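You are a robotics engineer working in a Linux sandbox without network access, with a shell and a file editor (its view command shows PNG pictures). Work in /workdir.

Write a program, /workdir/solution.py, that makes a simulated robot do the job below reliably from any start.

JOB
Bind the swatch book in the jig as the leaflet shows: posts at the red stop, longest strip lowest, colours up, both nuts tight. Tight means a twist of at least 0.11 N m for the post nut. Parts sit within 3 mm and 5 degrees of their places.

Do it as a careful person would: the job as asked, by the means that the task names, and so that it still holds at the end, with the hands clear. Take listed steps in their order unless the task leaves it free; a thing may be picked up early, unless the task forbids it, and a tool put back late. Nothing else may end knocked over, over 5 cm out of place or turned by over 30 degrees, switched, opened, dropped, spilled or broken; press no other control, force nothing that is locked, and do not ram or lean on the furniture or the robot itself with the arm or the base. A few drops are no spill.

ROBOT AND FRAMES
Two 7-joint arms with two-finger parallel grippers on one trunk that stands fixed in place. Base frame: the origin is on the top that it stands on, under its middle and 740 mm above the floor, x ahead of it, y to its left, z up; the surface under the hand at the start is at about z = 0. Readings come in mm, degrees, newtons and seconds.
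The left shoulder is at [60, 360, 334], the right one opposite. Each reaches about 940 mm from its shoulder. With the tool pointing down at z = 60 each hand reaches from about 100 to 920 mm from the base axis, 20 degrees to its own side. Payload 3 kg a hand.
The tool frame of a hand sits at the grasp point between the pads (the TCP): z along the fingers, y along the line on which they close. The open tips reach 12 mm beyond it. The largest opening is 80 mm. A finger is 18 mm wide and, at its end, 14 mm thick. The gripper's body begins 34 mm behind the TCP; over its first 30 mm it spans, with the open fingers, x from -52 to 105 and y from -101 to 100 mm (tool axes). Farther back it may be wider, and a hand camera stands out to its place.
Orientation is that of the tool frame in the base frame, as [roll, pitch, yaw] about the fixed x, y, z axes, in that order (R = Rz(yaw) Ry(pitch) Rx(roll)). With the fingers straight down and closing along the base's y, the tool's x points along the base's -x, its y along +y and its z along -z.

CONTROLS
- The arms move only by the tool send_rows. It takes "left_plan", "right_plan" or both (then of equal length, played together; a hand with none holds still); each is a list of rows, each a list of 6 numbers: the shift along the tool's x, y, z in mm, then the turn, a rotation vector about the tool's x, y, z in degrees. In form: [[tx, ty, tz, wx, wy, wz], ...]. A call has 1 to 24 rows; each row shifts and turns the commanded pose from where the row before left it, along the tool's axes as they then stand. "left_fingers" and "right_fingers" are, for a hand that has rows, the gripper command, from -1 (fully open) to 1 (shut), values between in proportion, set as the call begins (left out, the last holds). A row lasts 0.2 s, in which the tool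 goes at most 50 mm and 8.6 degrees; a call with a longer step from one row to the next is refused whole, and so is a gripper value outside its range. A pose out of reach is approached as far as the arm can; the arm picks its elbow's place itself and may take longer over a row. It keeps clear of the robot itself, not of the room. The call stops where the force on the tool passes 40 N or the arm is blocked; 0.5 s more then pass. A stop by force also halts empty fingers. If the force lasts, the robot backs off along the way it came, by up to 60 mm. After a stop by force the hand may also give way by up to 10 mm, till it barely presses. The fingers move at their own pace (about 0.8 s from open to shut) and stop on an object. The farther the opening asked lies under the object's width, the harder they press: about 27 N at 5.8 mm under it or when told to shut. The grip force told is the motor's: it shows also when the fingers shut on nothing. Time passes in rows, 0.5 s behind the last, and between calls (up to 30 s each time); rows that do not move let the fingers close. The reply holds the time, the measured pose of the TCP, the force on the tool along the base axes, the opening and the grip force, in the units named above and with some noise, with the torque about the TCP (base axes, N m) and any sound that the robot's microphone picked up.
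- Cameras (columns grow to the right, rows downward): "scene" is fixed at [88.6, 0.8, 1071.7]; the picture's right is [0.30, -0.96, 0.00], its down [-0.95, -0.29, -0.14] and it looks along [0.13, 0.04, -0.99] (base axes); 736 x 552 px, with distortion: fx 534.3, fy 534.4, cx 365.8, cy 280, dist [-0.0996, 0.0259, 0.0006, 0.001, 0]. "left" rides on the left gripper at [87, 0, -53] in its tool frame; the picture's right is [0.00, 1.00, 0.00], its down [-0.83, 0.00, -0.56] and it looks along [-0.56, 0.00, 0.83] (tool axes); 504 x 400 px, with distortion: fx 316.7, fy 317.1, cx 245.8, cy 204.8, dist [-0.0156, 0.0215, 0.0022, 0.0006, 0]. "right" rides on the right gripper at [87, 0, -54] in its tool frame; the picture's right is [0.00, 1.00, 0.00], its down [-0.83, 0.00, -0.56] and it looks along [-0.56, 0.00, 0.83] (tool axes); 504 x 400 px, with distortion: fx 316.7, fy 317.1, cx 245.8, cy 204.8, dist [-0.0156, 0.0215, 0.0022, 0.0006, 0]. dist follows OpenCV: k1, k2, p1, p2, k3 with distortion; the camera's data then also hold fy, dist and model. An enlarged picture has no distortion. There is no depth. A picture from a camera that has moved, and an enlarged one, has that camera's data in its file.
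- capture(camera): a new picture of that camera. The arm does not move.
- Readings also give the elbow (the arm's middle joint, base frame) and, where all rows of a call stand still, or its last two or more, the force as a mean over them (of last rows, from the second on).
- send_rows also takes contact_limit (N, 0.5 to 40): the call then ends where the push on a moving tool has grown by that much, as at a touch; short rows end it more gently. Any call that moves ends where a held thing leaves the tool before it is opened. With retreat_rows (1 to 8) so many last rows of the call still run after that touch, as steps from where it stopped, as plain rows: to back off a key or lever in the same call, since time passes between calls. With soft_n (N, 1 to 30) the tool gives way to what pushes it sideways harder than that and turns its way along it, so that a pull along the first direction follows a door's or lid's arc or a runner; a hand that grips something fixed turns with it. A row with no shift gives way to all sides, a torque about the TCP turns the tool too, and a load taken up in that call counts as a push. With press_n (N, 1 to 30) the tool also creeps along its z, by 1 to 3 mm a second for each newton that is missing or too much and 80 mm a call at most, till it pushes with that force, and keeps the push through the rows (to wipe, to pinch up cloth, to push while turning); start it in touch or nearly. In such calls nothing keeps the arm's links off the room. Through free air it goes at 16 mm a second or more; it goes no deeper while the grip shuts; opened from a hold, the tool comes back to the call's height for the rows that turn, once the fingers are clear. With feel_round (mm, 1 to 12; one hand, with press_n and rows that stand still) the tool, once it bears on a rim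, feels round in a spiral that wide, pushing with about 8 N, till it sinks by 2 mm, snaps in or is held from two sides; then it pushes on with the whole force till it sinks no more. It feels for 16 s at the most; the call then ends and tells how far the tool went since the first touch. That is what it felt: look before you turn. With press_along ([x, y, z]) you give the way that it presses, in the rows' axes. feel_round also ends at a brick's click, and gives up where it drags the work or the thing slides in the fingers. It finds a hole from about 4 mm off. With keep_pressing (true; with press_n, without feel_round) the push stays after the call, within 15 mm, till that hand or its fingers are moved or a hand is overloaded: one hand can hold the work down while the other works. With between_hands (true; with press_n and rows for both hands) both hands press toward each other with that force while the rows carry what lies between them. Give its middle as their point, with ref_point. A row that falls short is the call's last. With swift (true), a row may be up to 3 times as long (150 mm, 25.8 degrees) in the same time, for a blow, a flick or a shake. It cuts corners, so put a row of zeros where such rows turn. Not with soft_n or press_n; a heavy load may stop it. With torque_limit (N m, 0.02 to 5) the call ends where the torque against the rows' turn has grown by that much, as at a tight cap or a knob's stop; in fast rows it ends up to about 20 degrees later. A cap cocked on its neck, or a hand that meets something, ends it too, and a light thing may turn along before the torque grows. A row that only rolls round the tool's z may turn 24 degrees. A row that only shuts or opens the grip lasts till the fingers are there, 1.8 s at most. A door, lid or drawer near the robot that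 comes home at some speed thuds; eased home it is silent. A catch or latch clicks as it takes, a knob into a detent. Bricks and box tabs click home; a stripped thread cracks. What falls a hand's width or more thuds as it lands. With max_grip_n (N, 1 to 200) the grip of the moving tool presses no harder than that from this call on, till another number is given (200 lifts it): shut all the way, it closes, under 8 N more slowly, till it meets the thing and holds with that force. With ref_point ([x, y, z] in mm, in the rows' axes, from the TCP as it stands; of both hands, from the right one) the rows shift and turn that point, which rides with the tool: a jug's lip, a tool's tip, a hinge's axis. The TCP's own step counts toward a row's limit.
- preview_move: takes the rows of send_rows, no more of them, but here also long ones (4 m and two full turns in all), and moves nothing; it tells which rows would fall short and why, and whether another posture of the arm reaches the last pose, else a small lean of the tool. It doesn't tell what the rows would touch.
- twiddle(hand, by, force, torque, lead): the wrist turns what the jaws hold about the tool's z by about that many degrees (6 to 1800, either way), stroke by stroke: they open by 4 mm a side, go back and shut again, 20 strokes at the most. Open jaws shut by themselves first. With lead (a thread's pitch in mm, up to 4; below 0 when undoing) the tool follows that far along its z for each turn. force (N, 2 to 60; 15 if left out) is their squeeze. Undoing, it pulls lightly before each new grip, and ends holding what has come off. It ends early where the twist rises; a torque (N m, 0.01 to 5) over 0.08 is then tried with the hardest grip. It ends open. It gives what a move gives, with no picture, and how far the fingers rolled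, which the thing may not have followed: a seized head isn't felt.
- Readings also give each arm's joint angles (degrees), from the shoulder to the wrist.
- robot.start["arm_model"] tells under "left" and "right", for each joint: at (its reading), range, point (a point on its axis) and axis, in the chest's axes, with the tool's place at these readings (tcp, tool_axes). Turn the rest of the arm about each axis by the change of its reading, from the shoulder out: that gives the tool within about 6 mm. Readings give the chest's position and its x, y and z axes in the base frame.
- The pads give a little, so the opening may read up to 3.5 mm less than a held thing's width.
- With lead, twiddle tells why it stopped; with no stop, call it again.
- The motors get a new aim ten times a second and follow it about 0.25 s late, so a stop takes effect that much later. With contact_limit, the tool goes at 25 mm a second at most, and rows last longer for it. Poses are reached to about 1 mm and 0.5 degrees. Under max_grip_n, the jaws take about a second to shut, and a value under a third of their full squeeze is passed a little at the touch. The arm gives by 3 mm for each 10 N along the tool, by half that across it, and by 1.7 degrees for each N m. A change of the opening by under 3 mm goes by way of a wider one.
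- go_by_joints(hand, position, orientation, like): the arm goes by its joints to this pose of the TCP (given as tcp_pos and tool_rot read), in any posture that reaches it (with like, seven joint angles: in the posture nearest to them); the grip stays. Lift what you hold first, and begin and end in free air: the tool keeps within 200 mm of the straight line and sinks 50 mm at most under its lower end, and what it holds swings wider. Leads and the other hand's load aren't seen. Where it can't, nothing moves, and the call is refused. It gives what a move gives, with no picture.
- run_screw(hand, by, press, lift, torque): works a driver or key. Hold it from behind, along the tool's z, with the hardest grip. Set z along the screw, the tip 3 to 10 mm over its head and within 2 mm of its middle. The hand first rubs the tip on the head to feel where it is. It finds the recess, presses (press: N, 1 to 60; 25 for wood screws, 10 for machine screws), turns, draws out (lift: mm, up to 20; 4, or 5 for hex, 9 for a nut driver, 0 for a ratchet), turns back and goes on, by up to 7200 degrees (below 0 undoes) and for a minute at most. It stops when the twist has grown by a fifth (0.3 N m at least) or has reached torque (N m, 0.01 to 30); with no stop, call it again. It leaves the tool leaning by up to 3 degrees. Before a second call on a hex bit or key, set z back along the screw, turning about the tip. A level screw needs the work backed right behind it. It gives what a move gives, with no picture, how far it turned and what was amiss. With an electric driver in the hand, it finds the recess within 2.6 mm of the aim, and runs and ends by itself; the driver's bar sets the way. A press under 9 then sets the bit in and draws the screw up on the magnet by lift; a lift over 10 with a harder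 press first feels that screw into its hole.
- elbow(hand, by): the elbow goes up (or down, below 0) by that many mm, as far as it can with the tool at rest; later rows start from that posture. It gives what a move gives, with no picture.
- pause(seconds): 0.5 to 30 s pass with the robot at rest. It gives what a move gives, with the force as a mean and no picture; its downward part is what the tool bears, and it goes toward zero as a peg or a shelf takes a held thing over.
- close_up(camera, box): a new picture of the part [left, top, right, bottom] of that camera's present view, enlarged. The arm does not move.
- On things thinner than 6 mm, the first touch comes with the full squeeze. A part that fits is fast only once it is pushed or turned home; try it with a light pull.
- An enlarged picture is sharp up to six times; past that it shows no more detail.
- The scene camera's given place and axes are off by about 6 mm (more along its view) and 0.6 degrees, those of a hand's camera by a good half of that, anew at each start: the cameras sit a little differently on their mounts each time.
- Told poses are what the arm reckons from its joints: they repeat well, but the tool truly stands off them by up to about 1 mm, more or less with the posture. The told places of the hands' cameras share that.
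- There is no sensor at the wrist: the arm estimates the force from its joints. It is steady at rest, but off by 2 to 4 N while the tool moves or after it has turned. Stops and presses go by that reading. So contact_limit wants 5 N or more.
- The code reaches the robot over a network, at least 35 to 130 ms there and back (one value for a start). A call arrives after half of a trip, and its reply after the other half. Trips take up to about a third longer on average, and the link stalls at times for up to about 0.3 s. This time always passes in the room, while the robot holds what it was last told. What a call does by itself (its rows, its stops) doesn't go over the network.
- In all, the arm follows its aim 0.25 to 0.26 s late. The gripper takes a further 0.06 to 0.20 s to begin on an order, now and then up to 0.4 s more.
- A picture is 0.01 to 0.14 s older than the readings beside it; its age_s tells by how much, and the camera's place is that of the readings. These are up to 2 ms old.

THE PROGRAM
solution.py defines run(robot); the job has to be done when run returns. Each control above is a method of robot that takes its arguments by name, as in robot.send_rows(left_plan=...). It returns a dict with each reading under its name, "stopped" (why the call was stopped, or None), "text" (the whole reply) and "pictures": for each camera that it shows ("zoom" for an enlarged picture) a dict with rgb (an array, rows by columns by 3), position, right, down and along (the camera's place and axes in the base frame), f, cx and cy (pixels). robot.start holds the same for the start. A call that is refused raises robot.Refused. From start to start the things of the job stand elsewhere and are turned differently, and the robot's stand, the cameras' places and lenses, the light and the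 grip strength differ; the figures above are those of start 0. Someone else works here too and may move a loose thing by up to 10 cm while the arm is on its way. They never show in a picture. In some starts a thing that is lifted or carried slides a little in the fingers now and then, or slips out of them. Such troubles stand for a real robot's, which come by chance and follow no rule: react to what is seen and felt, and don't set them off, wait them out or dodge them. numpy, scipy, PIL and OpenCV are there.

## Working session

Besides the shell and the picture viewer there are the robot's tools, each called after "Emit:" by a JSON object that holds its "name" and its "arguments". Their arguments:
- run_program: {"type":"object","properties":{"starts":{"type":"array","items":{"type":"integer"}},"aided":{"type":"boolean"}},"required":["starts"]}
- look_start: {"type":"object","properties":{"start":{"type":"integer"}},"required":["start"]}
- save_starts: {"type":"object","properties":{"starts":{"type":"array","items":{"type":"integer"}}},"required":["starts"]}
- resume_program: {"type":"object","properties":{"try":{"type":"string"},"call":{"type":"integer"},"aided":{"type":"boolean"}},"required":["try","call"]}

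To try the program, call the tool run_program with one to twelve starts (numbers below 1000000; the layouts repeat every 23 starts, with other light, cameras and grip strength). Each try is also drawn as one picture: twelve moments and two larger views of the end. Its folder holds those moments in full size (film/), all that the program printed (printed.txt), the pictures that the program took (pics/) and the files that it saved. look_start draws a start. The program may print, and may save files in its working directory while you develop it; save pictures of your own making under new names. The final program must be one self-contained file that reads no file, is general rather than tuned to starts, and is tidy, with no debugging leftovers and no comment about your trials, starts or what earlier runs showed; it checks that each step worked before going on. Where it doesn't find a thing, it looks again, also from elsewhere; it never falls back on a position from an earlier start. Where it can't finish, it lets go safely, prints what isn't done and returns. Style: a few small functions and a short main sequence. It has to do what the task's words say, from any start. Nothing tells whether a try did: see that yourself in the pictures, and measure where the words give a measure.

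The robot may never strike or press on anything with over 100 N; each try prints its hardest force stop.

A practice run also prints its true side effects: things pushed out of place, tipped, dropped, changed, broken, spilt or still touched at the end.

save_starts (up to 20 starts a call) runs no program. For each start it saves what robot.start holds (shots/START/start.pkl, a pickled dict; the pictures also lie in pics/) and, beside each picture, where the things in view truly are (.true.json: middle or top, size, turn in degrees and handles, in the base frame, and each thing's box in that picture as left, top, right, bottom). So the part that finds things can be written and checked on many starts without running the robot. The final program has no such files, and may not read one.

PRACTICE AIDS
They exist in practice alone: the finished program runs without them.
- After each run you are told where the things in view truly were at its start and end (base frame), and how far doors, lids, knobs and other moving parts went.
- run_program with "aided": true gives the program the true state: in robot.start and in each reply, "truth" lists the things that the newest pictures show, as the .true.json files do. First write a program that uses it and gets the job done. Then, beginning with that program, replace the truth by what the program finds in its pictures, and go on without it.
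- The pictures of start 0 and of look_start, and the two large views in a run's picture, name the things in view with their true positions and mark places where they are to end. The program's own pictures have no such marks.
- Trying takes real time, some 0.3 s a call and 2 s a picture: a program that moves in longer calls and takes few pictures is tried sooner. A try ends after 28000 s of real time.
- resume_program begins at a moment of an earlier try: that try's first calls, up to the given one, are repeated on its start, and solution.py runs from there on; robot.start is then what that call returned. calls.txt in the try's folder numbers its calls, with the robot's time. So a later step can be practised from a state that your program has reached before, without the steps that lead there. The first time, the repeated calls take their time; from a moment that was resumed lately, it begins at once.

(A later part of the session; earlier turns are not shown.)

```bash
cd /workdir; cat src/a_head.py src/b_vision.py
```

```text
"""Binds the swatch book: back cover into the jig, strips and front cover onto its posts, two nuts.

Lengths are in mm, angles in degrees; a pose is a 4 x 4 matrix in the base frame. The frame of a
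plate sits in the middle of its top face, x pointing to the end with the holes. The jig's frame
sits on the table, x pointing to the red stop. A nut's frame sits in the middle of its foot.
"""
from collections import namedtuple
from itertools import product

import cv2
import numpy as np
from scipy.ndimage import gaussian_filter1d
from scipy.spatial import KDTree
from scipy.spatial.transform import Rotation

Part = namedtuple("Part", "name paint length")
PLATES = [Part("back cover", "black", 176), Part("purple strip", "purple", 165),
          Part("blue strip", "blue", 154), Part("teal strip", "teal", 143),
          Part("green strip", "green", 132), Part("yellow strip", "yellow", 121),
          Part("orange strip", "orange", 110), Part("red strip", "red", 99),
          Part("front cover", "white", 88)]
NUTS = [Part("first nut", "brass", 23.4), Part("second nut", "brass", 23.4)]
BACK, FRONT = PLATES[0], PLATES[-1]
WIDTH, THICK = 50.0, 3.0
HOLES, HOLE_RADIUS = (16.0, 68.0), 3.5          # measured from the end of a plate
POST_HEIGHT = 34.0                              # above the back cover
BED_HEIGHT, STOP_HEIGHT = 16.0, 19.4
RAIL_HEIGHT, BOARD_HEIGHT = 12.0, 3.0           # of the racks at both ends of the jig and the rest behind it
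NUT_PROFILE = ((8.5, 0), (8.5, 4), (11.7, 11), (11.7, 21.5), (10.5, 23))    # radius, height
NUT_MIDDLE, NUT_KNURL = 11.6, 16.0              # heights above its foot
NUT_HOLD = 19.0                                 # of the TCP above its foot, as it is turned
WORK_AREA = (560.0, 330.0)                      # how far parts may lie from the jig, along and across it
PITCH, TWIST = 1.0, 0.16                        # of the thread; N m to which a nut is tightened

TRIES = 20                                      # at each part, set-downs and slides included
AIMS = ((0, 0), (0, 0), (0, 1.6), (0, -1.6), (1.6, 0), (-1.6, 0))           # tried in turn over a post
RUB = (2.5, 3.0)                                # how far the back cover is rubbed along and across the jig
CARRY = 90.0                                    # height of the TCP on its way
DETOUR = 60.0                                   # cost of setting a part down for another grip
BLOCKED = 1000.0                                # cost of a grip that the fingers cannot get to
FLOORS = (0, 9, 20, 31, 43)                     # heights at which a stray part is sought
# Rounds of looking over the table: x and z of the TCP, lean of the tool, and the places along y.
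LOOKOUTS = ((360, 440, 27, (640, 330, 20, -290)), (330, 380, 42, (760, 460, 160, -140, -440)),
            (430, 330, 22, (-420, -180, 60, 300, 540, 780)))
TIPPING = 70.0                                  # turn of the hand that sets a toppled nut up
PRESS_OPENING = 16.0                            # of the fingers as they slide a plate
NUT_OPENING = 46.0                              # as they come to a nut on its post, or leave it
FINGER_TIP, FINGER_THICK = 12.0, 14.2
HAND = ((0, 75, -60), (0, -75, -60), (85, 0, -60), (-28, 0, -60))           # its ends, its camera, its back
COLUMN_RADIUS = 129.0                           # how far those points keep from the axis of the arm's base
# Edges of the finger at +y as its camera sees them, y counted from the face of the pad.
FINGER_EDGES = (((6.4, 9, 11.55), (6.4, 1, 11.55)), ((8.8, 14.15, -4), (8.8, 14.1, 7)),
                ((-8.8, 0, 0), (-8.8, 0, -5.2)), ((-8.8, 1, -5.67), (-8.8, 7, -5.67)),
                ((9, 22.9, -17), (9, 16, -7)), ((-9, 8.42, -7), (-9, 13.53, -17)))

TABLE_RGB = np.array([0.87, 1.0, 0.81])
# Ranges of hue, saturation and brightness (that of the table nearby is 1).
PAINTS = {"table": ((65, 150), (0.10, 0.31), (0, 9)), "red": ((-20, 12), (0.35, 1), (0.3, 9)),
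          "orange": ((13, 28), (0.5, 1), (0.8, 9)), "yellow": ((38, 62), (0.45, 1), (0.9, 9)),
          "green": ((95, 140), (0.31, 1), (0.6, 9)), "teal": ((160, 198), (0.3, 1), (0.4, 9)),
          "blue": ((205, 245), (0.3, 1), (0.4, 9)), "purple": ((250, 300), (0.22, 1), (0.3, 9)),
          "brass": ((33, 62), (0.38, 1), (0, 9)),
          "black": ((-40, 320), (0, 0.2), (0, 0.62)), "grey": ((-40, 320), (0, 0.12), (0.5, 1.3)),
          "white": ((-40, 320), (0, 0.13), (1.15, 9)), "underside": ((-40, 320), (0, 0.14), (0.9, 9)),
          "paper": ((25, 75), (0.04, 0.2), (0.95, 9))}


class Unfinished(Exception):
    """A step could not be done."""


# ---------------------------------------------------------------- geometry

def shift(x=0.0, y=0.0, z=0.0):
    pose = np.eye(4)
    pose[:3, 3] = x, y, z
    return pose


def turn(x=0.0, y=0.0, z=0.0):
    pose = np.eye(4)
    pose[:3, :3] = Rotation.from_rotvec([x, y, z], degrees=True).as_matrix()
    return pose


def inverse(pose):
    return np.linalg.inv(pose)


def apply(pose, points):
    return np.asarray(points, float) @ pose[:3, :3].T + pose[:3, 3]


def between(first, second):
    """Shift and rotation vector that lead from one pose to another, in the axes of the first."""
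    step = inverse(first) @ second
    return np.r_[step[:3, 3], Rotation.from_matrix(step[:3, :3]).as_rotvec(degrees=True)]


def heading(pose):
    return np.degrees(np.arctan2(-pose[0, 1], pose[1, 1]))


def tilt(pose):
    return np.degrees(np.arccos(min(1.0, abs(pose[2, 2]))))


def level(pose, z=None):
    return shift(pose[0, 3], pose[1, 3], pose[2, 3] if z is None else z) @ turn(z=heading(pose))


def raised(pose, z=CARRY):
    return shift(z=max(0.0, z - pose[2, 3])) @ pose


def close(first, second, distance, angle):
    way = between(first, second)
    return np.linalg.norm(way[:3]) < distance and np.linalg.norm(way[3:]) < angle


def wrap(angle, middle=0.0):
    return (angle - middle + 180) % 360 - 180 + middle


def grid(xs, ys, zs=(0.0,)):
    return np.stack(np.meshgrid(xs, ys, zs, indexing="ij"), -1).reshape(-1, 3).astype(float)


def upper_face(plate):
    """The frame of whichever face of a plate is up."""
    return plate if plate[2, 2] > 0 else plate @ FLIP


DOWN = turn(y=180)
FLIP = shift(z=-THICK) @ turn(x=180)                        # from one face of a plate to the other
BRASSY_STEPS = grid((-33, -11), (-25, 25), (12, 18))        # what shows of the bound yellow and orange strips


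# ---------------------------------------------------------------- pictures

class View:
    """An undistorted picture, the pose of its camera, and which of its pixels the robot hides."""

    def __init__(self, picture, camera, balance, blocks):
        self.rgb = picture["rgb"].astype(np.float32) * np.float32(balance)
        self.focal, self.centre = picture["f"], np.array([picture["cx"], picture["cy"]])
        self.camera = camera
        self.smooth = cv2.GaussianBlur(self.rgb, (0, 0), 0.8)
        self.clear = np.pad(np.ones_like(self.rgb[2:-2, 2:-2, 0]), 2)
        for corners in blocks:
            self.hide(corners)
        self.hsv = cv2.cvtColor(self.smooth, cv2.COLOR_RGB2HSV)
        self.hsv[..., 0] = wrap(self.hsv[..., 0], 140)
        self.hsv[..., 2] /= 255
        self.hsv[..., 2] /= self.table_light()

    def hide(self, points):
        hull = cv2.convexHull(np.int32(np.clip(self.project(points), -1e4, 1e4)))
        cv2.fillConvexPoly(self.clear, hull, 0)
        cv2.polylines(self.clear, [hull], True, 0, 5)

    def table_light(self):
        """The brightness of the table round each pixel."""
        table, value = self.paint("table"), self.hsv[..., 2]
        mean = ((table * value).sum() + 0.5) / (table.sum() + 1)
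        spread = [cv2.blur(cv2.blur(image, (61, 61)), (61, 61)) for image in (table * value, table)]
        return (spread[0] + 0.02 * mean) / (spread[1] + 0.02)

    def paint(self, name, any_light=False):
        hue, saturation, brightness = PAINTS[name]
        low, high = np.array([hue, saturation, (0, 9) if any_light else brightness], np.float32).T
        return cv2.inRange(self.hsv, low, high) / np.float32(255) * self.clear

    def project(self, points):
        local = apply(inverse(self.camera), points)
        return local[..., :2] / np.maximum(local[..., 2:], 1) * self.focal + self.centre

    def in_line(self, first, second):
        """Whether two places lie within 18 mm of one line of sight."""
        ray, other = (pose[:3, 3] - self.camera[:3, 3] for pose in (first, second))
        return np.linalg.norm(np.cross(ray, other)) < 18 * np.linalg.norm(ray)

    def shows(self, image, points):
        """The values of an image of this view at points of the room; 0 outside it."""
        return sample(image, self.project(points))


def sample(image, pixels):
    pixels = np.clip(pixels, -1e4, 1e4).astype(np.float32)
    if pixels.ndim == 2:
        return sample(image, pixels[None])[0]
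    return cv2.remap(image, pixels[..., 0], pixels[..., 1], cv2.INTER_LINEAR)


def white_balance(picture):
    """Gains that give the table its own colour."""
    rgb = cv2.GaussianBlur(picture["rgb"].astype(np.float32), (0, 0), 1.5)
    table = cv2.inRange(cv2.cvtColor(rgb, cv2.COLOR_RGB2HSV), (58, 0.11, 40), (170, 0.45, 245)) > 0
    if table.mean() < 0.05:
        return np.ones(3)
    colour = np.median(rgb[table], axis=0)
    return TABLE_RGB * colour[1] / colour


# ---------------------------------------------------------------- outlines
# An outline is a function of the eye's place in the thing's frame. It gives groups of edge points
# (point, tangent, drop to the other edge of a side face in sight), each group with its paint.

def line(start, end, count):
    start, end = np.array(start, float), np.array(end, float)
    steps = (np.arange(count)[:, None] + 1) / (count + 1)
    tangent = (end - start) / np.linalg.norm(end - start)
    return np.c_[start + steps * (end - start), np.tile(tangent, (count, 1)), np.zeros(count)]


def with_sides(edges, eye, height):
    outward = np.cross(edges[:, 3:6], (0, 0, 1))
    edges[:, 6] = height * (((eye - edges[:, :3]) * outward).sum(1) > 0)
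    return edges


def at_foot(edges):
    """Moves edge points down their side faces, to where a plate stands out against what is behind it."""
    return edges - edges[:, 6:] * (0, 0, 1, 0, 0, 0, 2)


def polygon(corners, z, spacing):
    sides = zip(corners, corners[1:] + corners[:1])
    return np.vstack([line((*a, z), (*b, z), max(1, int(np.hypot(*np.subtract(a, b)) / spacing)))
                      for a, b in sides])


def rectangle(length, width, z, spacing):
    x, y = length / 2, width / 2
    return polygon([(-x, -y), (x, -y), (x, y), (-x, y)], z, spacing)


def ring(x, z, radius, count):
    angle = np.linspace(0, -2 * np.pi, count, endpoint=False)
    cos, sin, zero = np.cos(angle), np.sin(angle), np.zeros(count)
    return np.c_[x + radius * cos, radius * sin, z + zero, sin, -cos, zero, zero]


def silhouette(profile, x, eye, count):
    """Edge points round an upright turned part."""
    points = np.vstack([ring(x, z, radius, 48)[:, :3] for radius, z in profile])
    ahead = points.mean(0) - eye
    right = np.cross(ahead, (0.01, 0.02, 1))
    axes = np.array([right, np.cross(ahead, right), ahead])
    seen = (points - eye) @ (axes.T / np.linalg.norm(axes, axis=1))
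    flat = seen[:, :2] / seen[:, 2:]
    hull = cv2.convexHull(np.float32(1000 * flat), clockwise=True, returnPoints=False).ravel()
    hull = np.r_[hull, hull[0]]
    run = np.r_[0, np.cumsum(np.linalg.norm(np.diff(flat[hull], axis=0), axis=1))]
    at = np.linspace(0, run[-1], count, endpoint=False)
    here, onward = (np.stack([np.interp(s, run, axis) for axis in points[hull].T], 1)
                    for s in (at, at + run[-1] / 300))
    tangent = (onward - here) / np.linalg.norm(onward - here, axis=1, keepdims=True)
    return np.c_[here, tangent, np.zeros(count)]


def hole_places(plate):
    return [plate.length / 2 - distance for distance in HOLES]


def posts_outline(covered, places):
    profile = ((3, covered), (3, POST_HEIGHT - 5), (1.7, POST_HEIGHT))
    return lambda eye: [(silhouette(profile, x, eye, 30), "brass") for x in places]


def plate_outline(plate):
    def outline(eye):
        rim = at_foot(with_sides(rectangle(plate.length, WIDTH, 0, 3), eye, THICK))
        if plate is BACK:
            return [(rim, plate.paint)] + posts_outline(0, hole_places(BACK))(eye)
        holes = [with_sides(ring(x, 0, HOLE_RADIUS, 16), eye, THICK) for x in hole_places(plate)]
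        return [(edges, plate.paint) for edges in [rim] + holes]
    return outline


def jig_outline(eye):
    half = [(95.8, 30.85), (70.1, 30.85), (70.1, 25.85), (88.8, 25.85)]
    red = polygon(half + [(x, -y) for x, y in reversed(half)], STOP_HEIGHT, 2.5)
    grey = red * (-1, -1, 1, -1, -1, 1, 1)
    return [(with_sides(rectangle(209.6, 90, 6.8, 8), eye, 7), None),
            (with_sides(rectangle(169.6, 39.6, BED_HEIGHT, 8), eye, 9), None),
            (with_sides(red, eye, 12), "red"), (with_sides(grey, eye, 12), None)]


def nut_outline(eye):
    return [(silhouette(NUT_PROFILE, 0, eye, 60), "brass")]


def fingers_outline(opening):
    right = np.vstack([line(start, end, 10) for start, end in FINGER_EDGES])
    right[:, 1] += opening / 2
    return lambda eye: [(right, None), (right * (1, -1, 1, -1, 1, -1, 1), None)]


ARM_FOOT = np.r_[ring(0, 0, 80, 24), ring(0, 40, 76, 24)][:, :3]


def finger_blocks(tool, opening):
    """The corners of the tip and of the shank of either finger."""
    tip = grid((-9, 9), (0, 14.5), (-6, 12))
    shank = np.r_[grid((-10, 10), (7, 15.5), [-5]), grid((-11, 11), (22, 36), [-34])]
    return [apply(tool, (block + (0, opening / 2, 0)) * (1, side, 1))
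            for block in (tip, shank) for side in (1, -1)]


# ---------------------------------------------------------------- fitting outlines to pictures

Fit = namedtuple("Fit", "pose quality support")


def find_edges(view, pose, edges, inside, reach):
    """Seeks each edge point's edge across the outline: gives pixel, normal and whether found."""
    points = apply(pose, edges[:, :3])
    pixels = view.project(points)
    along = view.project(points + 0.05 * edges[:, 3:6] @ pose[:3, :3].T) - pixels
    normal = along[:, ::-1] * (-1, 1) / (np.linalg.norm(along, axis=1, keepdims=True) + 1e-9)
    steps = np.arange(-np.ceil(reach) - 1, np.ceil(reach) + 1.1, 0.5)
    track = pixels[:, None] + steps[:, None] * normal[:, None]
    slope = gaussian_filter1d(np.sqrt(sample(view.smooth, track) + 10), 1.0, axis=1, order=1)
    slope = np.linalg.norm(slope, axis=2)
    before, at, after = slope[:, :-2], slope[:, 1:-1], slope[:, 2:]
    track, steps = track[:, 1:-1], steps[1:-1]
    score = np.sqrt(at) * (at >= before) * (at > after) * (at > 0.06) * (sample(view.clear, track) > 0.9)
    score *= 1 - 0.4 * (steps / steps[-1]) ** 2
    if inside is not None:
        score *= 0.3 + sample(inside, track - 2 * normal[:, None]) * (
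            1 - 0.5 * sample(inside, track + 2 * normal[:, None]))
    best = np.arange(len(edges)), score.argmax(1)
    peak = (before - after)[best] / np.minimum((before - 2 * at + after)[best], -1e-9) / 4
    return track[best] + np.clip(peak, -0.25, 0.25)[:, None] * normal, normal, score[best] > 0


def misses(view, pose, edges, targets, normal):
    """By how many pixels each point misses its edge, and how that changes with the pose."""
    upper, lower = edges[:, :3], edges[:, :3] - edges[:, 6:] * (0, 0, 1)
    miss = [((view.project(apply(pose, points)) - targets) * normal).sum(1) for points in (upper, lower)]
    is_lower = abs(miss[1]) < abs(miss[0])
    points, miss = np.where(is_lower[:, None], lower, upper), np.where(is_lower, miss[1], miss[0])
    nudges = [axis + 0 * points for axis in np.eye(3)]
    nudges += [np.radians(np.cross(axis, points)) for axis in np.eye(3)]
    moved = ((view.project(apply(pose, points + 0.01 * np.array(nudges))) - targets) * normal).sum(2)
    return miss, np.c_[(moved - miss).T / 0.01, np.ones(len(miss))]


def fit_outline(view, outline, guess, doubt, reach):
    """Moves an outline from a guess onto the picture's edges.

    doubt is how far each of the six coordinates may be off, reach how far off (mm) an edge is
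    sought. A seventh unknown takes up the swelling of the outline by blur. The quality is the
    share of the points in sight that end on an edge, as a mean over the groups of the outline.
    The support ranks rival fits: it grows with each group that is seen to fit.
    """
    scale = view.focal / np.linalg.norm(guess[:3, 3] - view.camera[:3, 3])
    finest = max(2.0, 0.6 * scale)
    stiffness = np.diag(np.r_[doubt, 0.4] ** -2.0)
    pose, swelling, paints = guess, 0.0, {None: None}
    for span in np.r_[np.geomspace(max(reach * scale, finest), finest, 5), finest]:
        groups = outline(apply(inverse(pose), view.camera[:3, 3]))
        paints.update({paint: view.paint(paint) for _, paint in groups if paint not in paints})
        finds = [find_edges(view, pose, edges, paints[paint], span) for edges, paint in groups]
        targets, normal, found = (np.concatenate(part) for part in zip(*finds))
        edges = np.vstack([edges for edges, _ in groups])
        for tolerance in span * np.array([0.6, 0.3, 0.2]):
            miss, slopes = misses(view, pose, edges, targets - swelling * normal, normal)
            weight = found * np.where(edges[:, 6], 0.3, 1) / (1 + (miss / tolerance) ** 2) ** 2
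            weighted = slopes.T * weight * (2 / span) ** 2
            pull = stiffness @ np.r_[between(guess, pose), swelling]
            step = -np.linalg.solve(weighted @ slopes + stiffness, weighted @ miss + pull)
            pose, swelling = pose @ shift(*step[:3]) @ turn(*step[3:6]), swelling + step[6]
    in_sight = view.shows(view.clear, apply(pose, edges[:, :3])) > 0.9
    hit = found & in_sight & (abs(miss) < 0.4 * finest)
    cuts = np.cumsum([len(edges) for edges, _ in groups])[:-1]
    shares = [hits.sum() / seen.sum() for hits, seen in zip(np.split(hit, cuts), np.split(in_sight, cuts))
              if seen.mean() > 0.3 or (len(groups) == 1 and seen.sum() > 9)]
    return Fit(pose, np.mean(shares) if shares else 0.0, sum(shares) - 0.35 * len(shares) - 0.1 * abs(swelling))


def best_fit(view, outline, guesses, doubt, reach):
    fits = [fit_outline(view, outline, guess, doubt, reach) for guess in guesses]
    return max(fits, key=lambda fit: fit.support, default=Fit(None, 0.0, 0.0))


# ---------------------------------------------------------------- finding things

CELL = 2.5
MAP_X, MAP_Y = np.arange(-60, 620, CELL), np.arange(-700, 1000, CELL)


def from_above(view, image, z):
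    """An image of the view, laid onto the level plane at a height."""
    return view.shows(image, grid(MAP_X, MAP_Y, [z]).reshape(len(MAP_X), len(MAP_Y), 3))


def match(layers, z, angles, count, least):
    """The best level poses of a pattern: layers are pairs of a map and a weight function of x, y."""
    cells = np.argwhere(sum(image for image, _ in layers) > 0.5)
    if len(cells) == 0:
        return []
    low, high = cells.min(0), cells.max(0) + 1
    x, y = np.mgrid[-50:51, -50:51] * CELL
    scores = []
    for angle in np.radians(angles):
        along, across = x * np.cos(angle) + y * np.sin(angle), y * np.cos(angle) - x * np.sin(angle)
        scores.append(sum(cv2.filter2D(image[low[0]:high[0], low[1]:high[1]], -1,
                                       np.float32(weights(along, across)), borderType=cv2.BORDER_CONSTANT)
                          for image, weights in layers))
    best, turned, poses = np.max(scores, 0), np.argmax(scores, 0), []
    while len(poses) < count and best.max() > least:
        i, j = np.unravel_index(best.argmax(), best.shape)
        poses.append(shift(MAP_X[low[0] + i], MAP_Y[low[1] + j], z) @ turn(z=angles[turned[i, j]]))
        best[max(i - 8, 0):i + 9, max(j - 8, 0):j + 9] = 0
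    return poses


def patch(length, width, rim=8):
    """Weights that ask for a filled rectangle with an empty rim."""
    def weights(x, y):
        beyond = np.maximum(abs(x) - length / 2, abs(y) - width / 2)
        inner, outer = beyond < 0, (beyond > 2) & (beyond < 2 + rim)
        return inner / inner.sum() - outer / outer.sum()
    return weights


def painted(view, part, pose):
    """The share of the part in sight that has its paint, in light or shade."""
    spots = apply(pose, grid((-5, 0, 5), (-5, 0, 5), (8, 12, 16)) if part in NUTS
                  else grid(np.linspace(-0.45, 0.45, 16) * part.length, (-18, -9, 9, 18)))
    return view.shows(view.paint(part.paint, True), spots).sum() / max(view.shows(view.clear, spots).sum(), 8)


def has_title(view, pose):
    """Whether the print of the front cover shows on a plate; None if that spot is out of sight."""
    spots = apply(pose, grid(range(-7, 14), range(10, 23)))
    light = view.shows(view.rgb[..., 1], spots).reshape(21, 13).mean(0)
    if view.shows(view.clear, spots).mean() < 0.9:
        return None
    return light[4:10].min() < 0.88 * min(light[:4].max(), light[10:].max())


def lookalikes(part, pose):
    """The poses in which a part covers much the same place."""
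    if part not in NUTS:
        return [pose, pose @ turn(z=180)]
    middle = shift(*apply(pose, (0, 0, NUT_MIDDLE)))
    ways = [(0, 0), (0, 180)] + [(yaw, 90) for yaw in range(0, 360, 30)]
    return [middle @ turn(z=yaw) @ turn(y=pitch) @ shift(z=-NUT_MIDDLE) for yaw, pitch in ways]


def fit_nut(view, guess, reach):
    doubt = (reach, reach, 1, 0.3, 0.3, 0.1) if tilt(guess) < 45 else (1, reach, reach, 12, 0.3, 0.1)
    return fit_outline(view, nut_outline, guess, doubt, min(reach, 5))


def fit_part(view, part, guesses, reach=8, least=0.58):
    """The best fit of a part from some guesses, or None if it does not look like that part."""
    if part in NUTS:
        fit = max((fit_nut(view, guess, reach) for guess in guesses),
                  key=lambda fit: fit.support + 0.09 * (fit.pose[2, 2] > 0.7))
        return fit if fit.quality > 0.5 and painted(view, part, fit.pose) > 0.6 else None
    if guesses[0][2, 2] < 0:
        fit = fit_part(view, part._replace(paint="underside"), [guess @ FLIP for guess in guesses], reach, least)
        return fit and fit._replace(pose=fit.pose @ FLIP)
    fit = max((best_fit(view, plate_outline(part), guesses, span * np.array([1, 1, 0.75, 1.25, 0.75, 0.75]), span)
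               for span in (reach, 3)), key=lambda fit: fit.support)
    if fit.quality < (0.45 if part is BACK else least) or fit.pose[2, 3] < -6 or painted(view, part, fit.pose) < 0.5:
        return None
    lowest = apply(fit.pose, rectangle(part.length, WIDTH, -THICK, 3)[:, :3])[:, 2].min()
    return fit._replace(pose=shift(z=max(0.0, -lowest)) @ fit.pose)


def find_part(view, part, floor, overturned):
    """Fits of everything that looks like a part, or like its underside, and lies at about this height."""
    if part in NUTS:
        painting = from_above(view, view.paint(part.paint), floor + 12)
        guesses = match([(painting, patch(20, 20, 14))], floor, [0], 6, 0.4)
    else:
        painting = from_above(view, view.paint("underside" if overturned else part.paint), floor + 9)
        guesses = match([(painting, patch(part.length, WIDTH))], floor + 9, np.arange(0, 180, 6), 3, 0.45)
    fits = [fit_part(view, part, lookalikes(part, guess @ FLIP if overturned else guess)) for guess in guesses]
    fits = [fit for fit in fits if fit and fit.pose[2, 3] < 70]
    if overturned:
        return [fit for fit in fits if fit.quality > 0.8
                and not any(has_title(view, pose) for pose in lookalikes(part, fit.pose @ FLIP))]
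    return [fit for fit in fits
            if (part not in NUTS or fit.quality > 0.65) and (part is not FRONT or has_title(view, fit.pose))]


def find_jig(view):
    """Fits of everything that looks like the jig and shows its red stop."""
    def stop(x, y):
        inner = (x > 70) & (x < 97) & (abs(y) < 32) & ((x > 88) | (abs(y) > 25))
        outer = (x > 50) & (x < 112) & (abs(y) < 20) & (abs(x - 92) > 10)
        return inner / inner.sum() - outer / outer.sum()
    red, dull = view.paint("red"), np.maximum(view.paint("grey"), view.paint("black"))
    layers = [(from_above(view, red, 15), stop), (from_above(view, dull, 7), patch(210, 90))]
    fits = [fit_outline(view, jig_outline, guess, (5, 5, 0.5, 0.1, 0.1, 3), 4)
            for guess in match(layers, 0, np.arange(0, 360, 3), 3, 0.7)]
    bar = grid([92], range(-24, 25, 6), [STOP_HEIGHT])
    return [fit for fit in fits if fit.quality > 0.5 and view.shows(red, apply(fit.pose, bar)).mean() > 0.5]
```

```bash
cd /workdir; cat src/c_arm.py src/d_bench.py; grep -n "range(0, 360, 30)" dev/src_044/e_plan.py; ls dev | head -100
```

```text
# ---------------------------------------------------------------- an arm

class Arm:
    """One arm with its gripper and camera.

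    Its posture is 0 with the wrist between base and hand, as usual. Close to its own base the arm
    only reaches with the wrist swung round beyond the hand, one way (1) or the other (-1).
    """

    def __init__(self, robot, side):
        self.robot, self.side, self.sign = robot, side, 1 if side == "left" else -1
        self.model, self.chest = robot.start["arm_model"][side], shift(*robot.start["chest position"])
        self.shoulder = apply(self.chest, self.model["point"][0])
        self.base = shift(*self.shoulder[:2])
        self.rest = self.base @ turn(z=60 * self.sign) @ shift(360, 0, 300) @ DOWN
        self.ready = shift(460, 180 * self.sign, 330) @ turn(z=-90 * self.sign) @ DOWN
        self.read(robot.start)
        self.lens = robot.start["pictures"][side]
        camera = shift(*self.lens["position"])
        camera[:3, :3] = Rotation.from_matrix(
            np.c_[self.lens["right"], self.lens["down"], self.lens["along"]]).as_matrix()
        self.mount, self.balance, self.calibrated = inverse(self.pose) @ camera, np.ones(3), False

    def read(self, reply):
        self.pose = shift(*reply[self.side + "_tcp_pos"])
        self.pose[:3, :3] = Rotation.from_euler("xyz", reply[self.side + "_tool_rot"], degrees=True).as_matrix()
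        self.opening = reply[self.side + "_gripper_width"]
        self.loaded = self.opening > 12 and reply[self.side + "_gripper_force"] > 5
        self.joints, self.stopped = np.array(reply[self.side + "_joint angles"]), reply.get("stopped")
        self.posture = int(np.sign(self.joints[4])) if abs(self.joints[4]) > 90 and self.joints[5] < 12 else 0
        return reply

    def calibrate(self, picture):
        """Finds from the open fingers in a picture how the camera sits on its mount."""
        offsets = grid(range(-9, 10, 3), range(-9, 10, 3), range(-16, 17, 4)) @ self.mount[:3, :3].T
        fit = best_fit(View(picture, self.mount, np.ones(3), []), fingers_outline(self.opening),
                       [shift(*offset) for offset in offsets], (4, 4, 4, 0.3, 0.3, 0.3), 2)
        self.balance = white_balance(picture)
        if fit.quality > 0.7:
            self.mount, self.calibrated = inverse(fit.pose) @ self.mount, True

    def look(self):
        box = [0, 0, *self.lens["rgb"].shape[1::-1]]
        picture = self.robot.close_up(camera=self.side, box=box)["pictures"]["zoom"]
        if not self.calibrated:
            self.calibrate(picture)
        feet = [ARM_FOOT + self.base[:3, 3] * (1, side, 1) for side in (1, -1) if not self.loaded]
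        return View(picture, self.pose @ self.mount, self.balance, finger_blocks(self.pose, self.opening) + feet)

    def tool_at(self, joints):
        pose = shift(*self.model["tcp"])
        pose[:3, :3] = Rotation.from_matrix(np.transpose(self.model["tool_axes"])).as_matrix()
        for point, axis, angle in list(zip(self.model["point"], self.model["axis"], joints - self.model["at"]))[::-1]:
            pose = shift(*point) @ turn(*np.multiply(axis, angle)) @ inverse(shift(*point)) @ pose
        return self.chest @ pose

    def last_joint(self, tool, posture):
        """How far the last joint is from the middle of its range at a tool pose."""
        x, y, _ = apply(inverse(tool), self.shoulder)
        return wrap(self.sign * np.degrees(np.arctan2(y, x)) + 45 - 115 * posture)

    def bearing(self, pose):
        return np.angle(complex(*(pose[:2, 3] - self.shoulder[:2])), deg=True)

    def twist(self):
        return wrap(self.last_joint(self.pose, self.posture), self.joints[6] + 45)

    def column_gap(self, tool):
        return np.linalg.norm((apply(tool, HAND) - self.shoulder)[:, :2], axis=1).min() - COLUMN_RADIUS

    def leeway(self, way):
        """How far, up to a quarter turn, the hand can roll one way (1 or -1) before it meets the arm's column."""
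        free = [self.column_gap(self.pose @ turn(z=way * roll)) > 0 for roll in range(15, 91, 15)]
        return 15 * (free + [False]).index(False)

    def reaches(self, tool, posture):
        x, y, z = apply(inverse(tool), self.shoulder)
        radius, rise, twist = np.hypot(x, y), z + 207, abs(self.last_joint(tool, posture))
        if np.hypot(*(tool[:2, 3] - self.shoulder[:2] * (1, -1))) < 265 or self.column_gap(tool) < 0:
            return False
        if posture:
            flange = np.linalg.norm((apply(tool, (0, 0, -200)) - self.shoulder)[:2])
            return (min(radius, flange) > max(150, tool[2, 3] + 96) and radius < min(385, 290 - 2.7 * rise)
                    and tool[2, 3] < 135 and twist < 124 and tilt(tool) < 32)
        return (188 if 30 < tilt(tool) < 50 else 228) < np.hypot(radius - 88, rise) < 708 and twist < 150

    def postures(self, *tools):
        """The postures that reach all of these tool poses, the present one first."""
        return [posture for posture in (self.posture, 0, 1, -1) if all(self.reaches(tool, posture) for tool in tools)]

    def move(self, *poses, pace=40.0, opening=None, **options):
        """Goes straight through the poses at pace mm a row; False if it did not get there."""
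        path = [self.pose]
        for pose in poses:
            start, way = path[-1], between(path[-1], pose)
            count = int(max(np.linalg.norm(way[:3]) / pace, np.linalg.norm(way[3:]) / 8)) + 1
            path += [start @ shift(*step[:3]) @ turn(*step[3:]) for step in np.linspace(way / count, way, count)]
        if opening is not None:
            options[self.side + "_fingers"] = float(1 - opening / 40)
        for first in range(0, len(path) - 1, 24):
            leg = path[first:first + 25]
            options[self.side + "_plan"] = [between(*pair).tolist() for pair in zip(leg, leg[1:])]
            self.read(self.robot.send_rows(**options))
            if self.stopped or not close(self.pose, leg[-1], 5, 4):
                return False
        return True

    def fingers(self, opening):
        self.move(self.pose, opening=opening)

    def ease(self, tool):
        """Comes down on a pose in short steps, each of which takes out what the last one missed."""
        headroom = self.ascent(tool)[0][2, 3] - tool[2, 3]
        return all(self.move(shift(z=min(height, headroom)) @ tool, pace=15) or (height > 2 and not self.stopped)
                   for height in (7, 4, 2, 0))

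    def ascent(self, pose):
        """Poses up to the carrying height; close to its base the arm must move outward to get there."""
        spoke = pose[:2, 3] - self.shoulder[:2]
        radius = np.linalg.norm(spoke)
        return [raised(pose, min(CARRY, radius - 91)), shift(*spoke * max(0, 205 / radius - 1)) @ raised(pose)]

    def over(self, pose):
        return self.ascent(pose)[-1]

    def lift(self, **options):
        self.move(*self.ascent(self.pose), pace=20, **options)

    def route(self, target):
        """Poses up, round the arm's own base and down, turning the way that the last joint allows."""
        up, down = self.ascent(self.pose), self.ascent(target)[::-1]
        ends = [up[-1], down[0]]
        spokes = [complex(*(end[:2, 3] - self.shoulder[:2])) for end in ends]
        twist = self.last_joint(ends[1], self.posture) - self.twist()
        swing = wrap(heading(ends[1]) - heading(ends[0]), self.sign * twist + np.diff(np.angle(spokes, True))[0])
        lean = between(turn(z=swing) @ ends[0], ends[1])[3:]
        poses = up
        for share in np.linspace(0, 1, 2 + int(max(abs(swing) / 25, abs(spokes[1] - spokes[0]) / 78)))[1:-1]:
            pose = turn(z=share * swing) @ ends[0] @ turn(*share * lean)
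            pose[:3, 3] = (1 - share) * ends[0][:3, 3] + share * ends[1][:3, 3]
            spoke = pose[:2, 3] - self.shoulder[:2]
            pose[:2, 3] += spoke * max(0, (260 if self.posture else 330) / np.linalg.norm(spoke) - 1)
            poses.append(pose)
        return poses + down + [target]

    def stance(self, posture, bearing, twist):
        """The joints that hold the hand low beside the base, in the direction of a bearing."""
        joints = np.array([-74, 14, 84, 154, 149, -28, -28] if posture else [0, -9, 0, 165, 0, 24, 0], float)
        joints[::2] *= posture
        return joints + (-self.sign * bearing, 0, 0, 0, 0, 0, twist - 45)

    def swing(self, joints, tool=None):
        """Goes by the joints, in hops so short that a held part barely tips; a given tool pose is kept."""
        hops = 1 + int(abs(joints - self.joints)[:6].max() / (80 if tool is None and not self.loaded else 30))
        for like in np.linspace(self.joints, joints, hops + 1)[1:]:
            pose = self.tool_at(like) if tool is None else tool
            angles = Rotation.from_matrix(pose[:3, :3]).as_euler("xyz", degrees=True)
            try:
                self.read(self.robot.go_by_joints(hand=self.side, position=pose[:3, 3].tolist(),
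                                                  orientation=angles.tolist(), like=like.tolist()))
            except self.robot.Refused:
                continue

    def is_askew(self):
        if self.posture:
            return abs(self.joints[4]) < 135 and self.joints[3] > 145
        return abs(self.joints[[2, 4]]).max() > 60

    def straighten(self):
        """Brings an elbow that has wandered sideways back up, with the tool at rest."""
        joints = self.stance(self.posture, self.bearing(self.pose), self.twist())
        joints[:4] = joints[0] + 44 * self.posture, joints[1], 35 * self.posture, self.joints[3]
        self.swing(joints, self.pose)

    def glide(self, target, opening=None):
        """Follows the route to a pose, straightening the arm where it has wandered or falls short."""
        for attempt in range(3):
            if attempt or (self.posture == 0 and self.is_askew()):
                self.lift()
                self.straighten()
            if self.move(*self.route(target), opening=opening):
                return True
            if self.stopped and "blocked" not in self.stopped:
                break
        return False

    def change_posture(self, posture, target):
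        """Swings the wrist round, off to one side where there is room for it."""
        bearing = 50 if self.pose[1, 3] + target[1, 3] > 2 * self.shoulder[1] else -50
        if self.glide(self.tool_at(self.stance(self.posture, bearing, 58 * (posture - self.posture)))):
            if self.posture == 0 and abs(self.joints[2]) > 45:
                self.straighten()
            self.swing(self.stance(posture, bearing, 58 * (self.posture - posture)))
        return self.posture == posture

    def travel(self, target, *onward, opening=None):
        """Goes to a pose over the things on the table, in a posture that also reaches the onward poses."""
        posture = (self.postures(target, *onward) + self.postures(target) + [self.posture])[0]
        loaded = self.loaded and opening is None
        while posture != self.posture:
            if not self.change_posture(0 if self.posture else posture, target) or loaded > self.loaded:
                return False
        arrived = self.glide(target, opening)
        if arrived and self.posture and self.is_askew() and target[2, 3] > 80:
            self.straighten()
        return arrived

    def hold_out(self):
        """From the ready pose, turns the fingers towards the other hand."""
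        self.straighten()
        return self.move(self.ready @ turn(y=-90) @ shift(z=150))

    def park(self):
        return close(self.pose, self.rest, 20, 20) or self.travel(self.rest) or self.travel(self.rest)


# ---------------------------------------------------------------- the bench

def surface(part):
    """Points on a part, in its own frame."""
    if part in NUTS:
        return np.vstack([ring(0, z, radius, 12)[:, :3] for radius, z in NUT_PROFILE])
    face = grid(np.linspace(-0.5, 0.5, 23) * part.length, np.linspace(-0.5, 0.5, 5) * WIDTH)
    return np.r_[face, grid(hole_places(part), [0], (12, 24, POST_HEIGHT))] if part is BACK else face


def fixtures():
    """Points on the jig, the racks and the rest, in the frame of the jig."""
    racks = [x for x in range(-405, 406, 5) if abs(x) > 120]
    return np.vstack([edges[:, :3] for edges, _ in jig_outline(np.zeros(3))] + [
        grid(racks, (-28, -20, 20, 28), [RAIL_HEIGHT]), grid(racks, (-7, 7), [BOARD_HEIGHT]),
        grid((-64, -56, 56, 64), range(-140, -79, 5), [RAIL_HEIGHT]),
        grid(range(-50, 51, 10), (-120, -100), [BOARD_HEIGHT])])


def gap(points, low, high):
    """How far the nearest point is from a box."""
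    return np.maximum(low - points, points - high).max(1).min(initial=99)


def room(obstacles, tool, opening, shut=0):
    """How much room the gripper has at a pose, up to 6 mm, as its fingers go between two openings.

    The body's counts a quarter, and that in the nooks between the hand and its camera only just counts.
    """
    points = apply(inverse(tool), obstacles)
    points[:, 1] = abs(points[:, 1])
    points = points[(abs(points[:, 0] - 30) < 102) & (points[:, 1] < 122)]
    body = gap(points, (-52, -1, -200), (110, 101, -34)) / 4 + 1
    if body < 0.45:
        nook = min(gap(points, (-23, -1, -200), (23, 103, -34)), gap(points, (-53, -1, -200), (110, 19, -36)))
        body = max(body, min(0.3 + nook / 100, 0.3 + nook / 3, 0.45))
    over_table = apply(tool, grid((-52, 105), (-101, 101), [-34]))[:, 2].min() - 3
    return min(gap(points, (-9, shut / 2 - 1, -6), (9, opening / 2 + FINGER_THICK, FINGER_TIP - 2)),
               gap(points, (-11, opening / 2 + 7, -34), (11, opening / 2 + 30, -8)), body, over_table / 4, 6)


class Bench:
    """The two arms and what they have seen of the table."""

    def __init__(self, robot):
        self.arms = [Arm(robot, "left"), Arm(robot, "right")]
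        self.ground = {paint: np.zeros((len(MAP_X), len(MAP_Y)), np.float32) for paint in ("table", "paper")}
        self.loose, self.bound, self.sought, self.failures, self.slides = {}, [], [], [], []
        self.jig = self.book = self.fixed = None

    def make_way_for(self, arm):
        if not all(other.park() for other in self.arms if other is not arm):
            raise Unfinished("one arm cannot get out of the other's way")

    def chart(self, view):
        for paint, image in self.ground.items():
            np.maximum(image, from_above(view, view.paint(paint), 0), out=image)

    def share_of(self, paint, points):
        return sample(self.ground[paint], (points[:, 1::-1] - (MAP_Y[0], MAP_X[0])) / CELL).mean()

    def leaflets(self):
        """Points on the leaflets, which lean back from where the table behind the jig meets paper."""
        foot = np.roll(self.ground["table"], 2, 0) * np.roll(self.ground["paper"], -2, 0) > 0.3
        foot = cv2.morphologyEx(np.uint8(foot), cv2.MORPH_OPEN, np.ones((1, 7)))
        foot = cv2.dilate(foot, np.ones((1, 15))) * (MAP_X > self.jig[0, 3] + 170)[:, None]
        feet = [(MAP_X[column.argmax()] + 5, y) for column, y in zip(foot.T[::4], MAP_Y[::4]) if column.any()]
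        return np.reshape([(x + 0.58 * z, y, z) for x, y in feet for z in range(0, 160, 12)], (-1, 3))

    def strangers(self):
        """Points round whatever else covers the table: it is taken to be low, but far back as tall as a can."""
        far = self.jig[0, 3] + 300
        covered = np.uint8(self.ground["table"] - self.ground["paper"] * (MAP_X > far)[:, None] < 0.3)
        covered = cv2.morphologyEx(cv2.morphologyEx(covered, cv2.MORPH_CLOSE, None), cv2.MORPH_OPEN, np.ones((3, 7)))
        rims = grid(MAP_X, MAP_Y)[(covered > cv2.erode(covered, None)).ravel()][::3]
        rims = rims[KDTree(self.obstacles()[:, :2]).query(rims[:, :2])[0] > 24]
        return np.vstack([rims + (0, 0, 18)] + [rims[rims[:, 0] > far] + (0, 0, z) for z in (45, 70, 95)])

    def note_fixed(self):
        """Gathers points on all that is not to be moved."""
        feet = [apply(arm.base, ARM_FOOT) for arm in self.arms]
        trunk = [ring(0, z, 50, 24)[:, :3] for z in range(0, 250, 40)]
        self.fixed = apply(self.jig, fixtures())
        self.fixed = np.vstack([self.fixed, self.strangers(), self.leaflets(), *feet, *trunk])

    def note_jig(self, views):
        fits = [fit for view in views for fit in find_jig(view)]
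        if fits:
            self.jig = level(max(fits, key=lambda fit: fit.support).pose, 0)
            self.book = self.jig @ shift(z=BED_HEIGHT + THICK)
        return bool(fits)

    def note_book(self, view):
        """Measures in a close view where the book is, or where the empty jig will hold it."""
        if self.bound:
            covered = THICK * (min(len(self.bound), len(PLATES)) - 1)
            nuts = len(self.bound) - len(PLATES)
            posts = posts_outline(covered, hole_places(BACK)[slice(None) if nuts < 0 else slice(nuts, nuts + 1)])
            offsets = (-3, 0, 3) if nuts < 0 else [0]
            guesses = [level(self.book, BED_HEIGHT + THICK) @ shift(*offset) for offset in grid(offsets, offsets)]
            rough = best_fit(view, posts, guesses, (1.5, 1.5, 0.1, 0.1, 0.1, 0.3), 2.5).pose
            pose, quality, _ = fit_outline(view, posts, rough, (1.5, 1.5, 0.5, 0.1, 0.1, 0.3), 1.5)
        else:
            pose, quality, _ = best_fit(view, jig_outline, [self.jig @ shift(y=y) for y in (-4, 0, 4)],
                                        (3, 3, 0.7, 0.1, 0.1, 0.6), 4)
            pose = pose @ shift(z=BED_HEIGHT + THICK)
        if quality > 0.5:
            self.book = level(pose)

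    def obstacles(self, *but):
        poses = {**self.loose, **{part: self.seat(part) for part in self.bound}}
        return np.vstack([self.fixed] + [apply(pose, surface(part)) for part, pose in poses.items() if part not in but])

    def seat(self, part):
        """Where a part belongs."""
        if part in NUTS:
            return self.book @ shift(hole_places(BACK)[NUTS.index(part)], 0, THICK * (len(PLATES) - 1))
        return self.book @ shift((BACK.length - part.length) / 2, 0, THICK * PLATES.index(part))

    def find(self, part, views, floors=(0,)):
        """Seeks a part all over some views, a plate also upside down; a nut is not taken for the other nut."""
        taken = [self.loose.get(nut, self.seat(nut)) for nut in NUTS if part in NUTS and nut != part]
        for view in views * (part in NUTS and len(self.bound) >= len(PLATES)):
            view.hide(apply(self.book, BRASSY_STEPS))
        for overturned in (False, True)[:1 + (part in PLATES[1:])]:
            fits = [fit for view, floor in product(views, floors) for fit in find_part(view, part, floor, overturned)
                    if (abs(between(self.jig, fit.pose)[:2]) < WORK_AREA).all()
                    and not any(view.in_line(fit.pose, pose) for pose in taken)]
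            if fits:
                self.loose[part] = max(fits, key=lambda fit: fit.support).pose
                return True
        return False

    def is_seated(self, part):
        limits = ((2.2, 2.2, 2, 2.5, 1, 1.5) if part is BACK else
                  (3, 3, 3, 4, 2, 3) if part in PLATES else (5, 5, 9, 30, 30, 181))
        return (abs(between(self.seat(part), self.loose[part])) < limits).all()

    def sight(self, part, view):
        """Brings the parts in a close view up to date; tells whether this one is there and not yet in its place."""
        self.chart(view)
        for other, pose in list(self.loose.items()):
            in_view = view.shows(view.clear, apply(pose, surface(other))).mean() > 0.6
            fit = fit_part(view, other, lookalikes(other, pose)) if in_view or other == part else None
            if fit:
                self.loose[other] = fit.pose
            elif other == part:
                del self.loose[part]
        if part not in self.loose:
            self.find(part, [view], FLOORS)
        if part in self.loose and self.is_seated(part):
            self.bound.append(part)
            del self.loose[part]
        return part in self.loose

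    def look_from(self, x, y, z, lean):
        arm = self.arms[int(y < 100)]
        self.make_way_for(arm)
        arm.travel(shift(x, y, z) @ DOWN @ turn(y=lean), opening=80)
        view = arm.look()
        self.chart(view)
        return view

    def search(self, part):
        """Looks over the table from above, round after round, till the jig and this part are found."""
        first = self.sought.count(part) % len(LOOKOUTS)
        self.sought.append(part)
        for x, z, lean, ys in LOOKOUTS[first:] + LOOKOUTS[:first]:
            views = [self.look_from(x, y, z, lean) for y in ys]
            if self.jig is None and self.note_jig(views):
                self.note_jig([self.look_from(*self.jig[:2, 3] + (55, 0), 140, 27)])
            if self.jig is not None:
                for missing in PLATES + NUTS:
                    if missing not in self.loose and missing not in self.bound:
                        self.find(missing, views)
                if part in self.loose or self.find(part, views, FLOORS):
                    self.note_fixed()
                    return
        raise Unfinished("I cannot find " + ("the jig" if self.jig is None else "it"))
13:        ways = [(180, -20, 0), (180, 0, 12), (0, 0, 35)] if tilt(pose) > 45 else [(yaw, 0, 0) for yaw in range(0, 360, 30)]
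70:    return [seat @ turn(z=yaw) @ inverse(held) for yaw in (range(0, 360, 30) if part in NUTS else [0])]
am.py
base0.py
cal.py
col.py
ed.py
fin.py
geo.py
hooks.py
jig.py
kin.py
lay.py
lg.sh
lib.py
mk.sh
mkd.sh
mount0.npy
mount1.npy
ov.py
res.py
rs.py
show.py
skip.py
sm.py
src_015b
src_018
src_021
src_022
src_033
src_035
src_042
src_044
src_049
src_054
src_old
stop1.py
t1.py
t10.py
t11.py
t12.py
t13.py
t14.py
t15.py
t16.py
t17.py
t18.py
t19.py
t2.py
t20.py
t21.py
t22.py
t23.py
t24.py
t25.py
t26.py
t3.py
t30.py
t31.py
t32.py
t33.py
t34.py
t35.py
t36.py
t37.py
t4.py
t5.py
t6.py
t7.py
t8.py
t9.py
tr.sh
tri.py
undef.py
x1.py
x2.py
x3.py
x4.py
x5.py
x6.py
x7.py
x8.py
x9.py
xr.sh
```

```bash
cd /workdir; sed -n 8,22p dev/src_044/e_plan.py; sed -n 8,22p dev/src_049/e_plan.py; python dev/sm.py runs/054_start101 | tail -70
```

```text
END_GRIP = Grip(11, 0, 40, 6, WIDTH, 18)        # keeps the hand beyond the end of a jig that stands close to an arm


def grips(part, pose):
    if part in NUTS:
        ways = [(180, -20, 0), (180, 0, 12), (0, 0, 35)] if tilt(pose) > 45 else [(yaw, 0, 0) for yaw in range(0, 360, 30)]
        return [Grip(part.length / 2, yaw, lean, -5, part.length, cost) for yaw, lean, cost in ways]
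    places = [place for place in part.length / 2 + np.arange(-80, 81, 8) if 20 < place < part.length - 9]
    best = part.length / 3 + 14
    edges = [Grip(place, yaw, lean, depth, WIDTH, abs(place - best) / 10 + abs(lean) / 2 + 4 * (depth < 5) + 15 * (place > 90))
             for place, yaw, lean, depth in product(places, (0, 180), (0, -20, 20), (7, 3))]
    posts = [Grip(np.mean(HOLES), yaw, 0, -10, 58, -5) for yaw in (90, -90)]
    return edges + (posts if part is BACK else [END_GRIP])


END_GRIP = Grip(11, 0, 40, 6, WIDTH, 18)        # keeps the hand beyond the end of a jig that stands close to an arm


def grips(part, pose):
    if part in NUTS and tilt(pose) > 45:
        return [Grip(part.length / 2, yaw, lean, -5, part.length, cost)
                for yaw, lean, cost in ((180, -20, 0), (180, 0, 12), (0, 0, 35))]
    if part in NUTS:
        return [Grip(part.length / 2, yaw, 0, -2, part.length, 0) for yaw in range(0, 360, 30)]
    places = [place for place in part.length / 2 + np.arange(-80, 81, 8) if 20 < place < part.length - 9]
    best = part.length / 3 + 14
    edges = [Grip(place, yaw, lean, depth, WIDTH,
                  abs(place - best) / 10 + abs(lean) / 2 + 4 * (depth < 5) + 15 * (place > 90))
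             for place, yaw, lean, depth in product(places, (0, 180), (0, -20, 20), (7, 3))]
    posts = [Grip(np.mean(HOLES), yaw, 0, -10, 58, -5) for yaw in (90, -90)]Traceback (most recent call last):
  File "/workdir/dev/sm.py", line 5, in <module>
    for l in open(f'/workdir/runs/{d}/log.txt'):
             ~~~~^^^^^^^^^^^^^^^^^^^^^^^^^^^^^^
FileNotFoundError: [Errno 2] No such file or directory: '/workdir/runs/runs/054_start101/log.txt'
```

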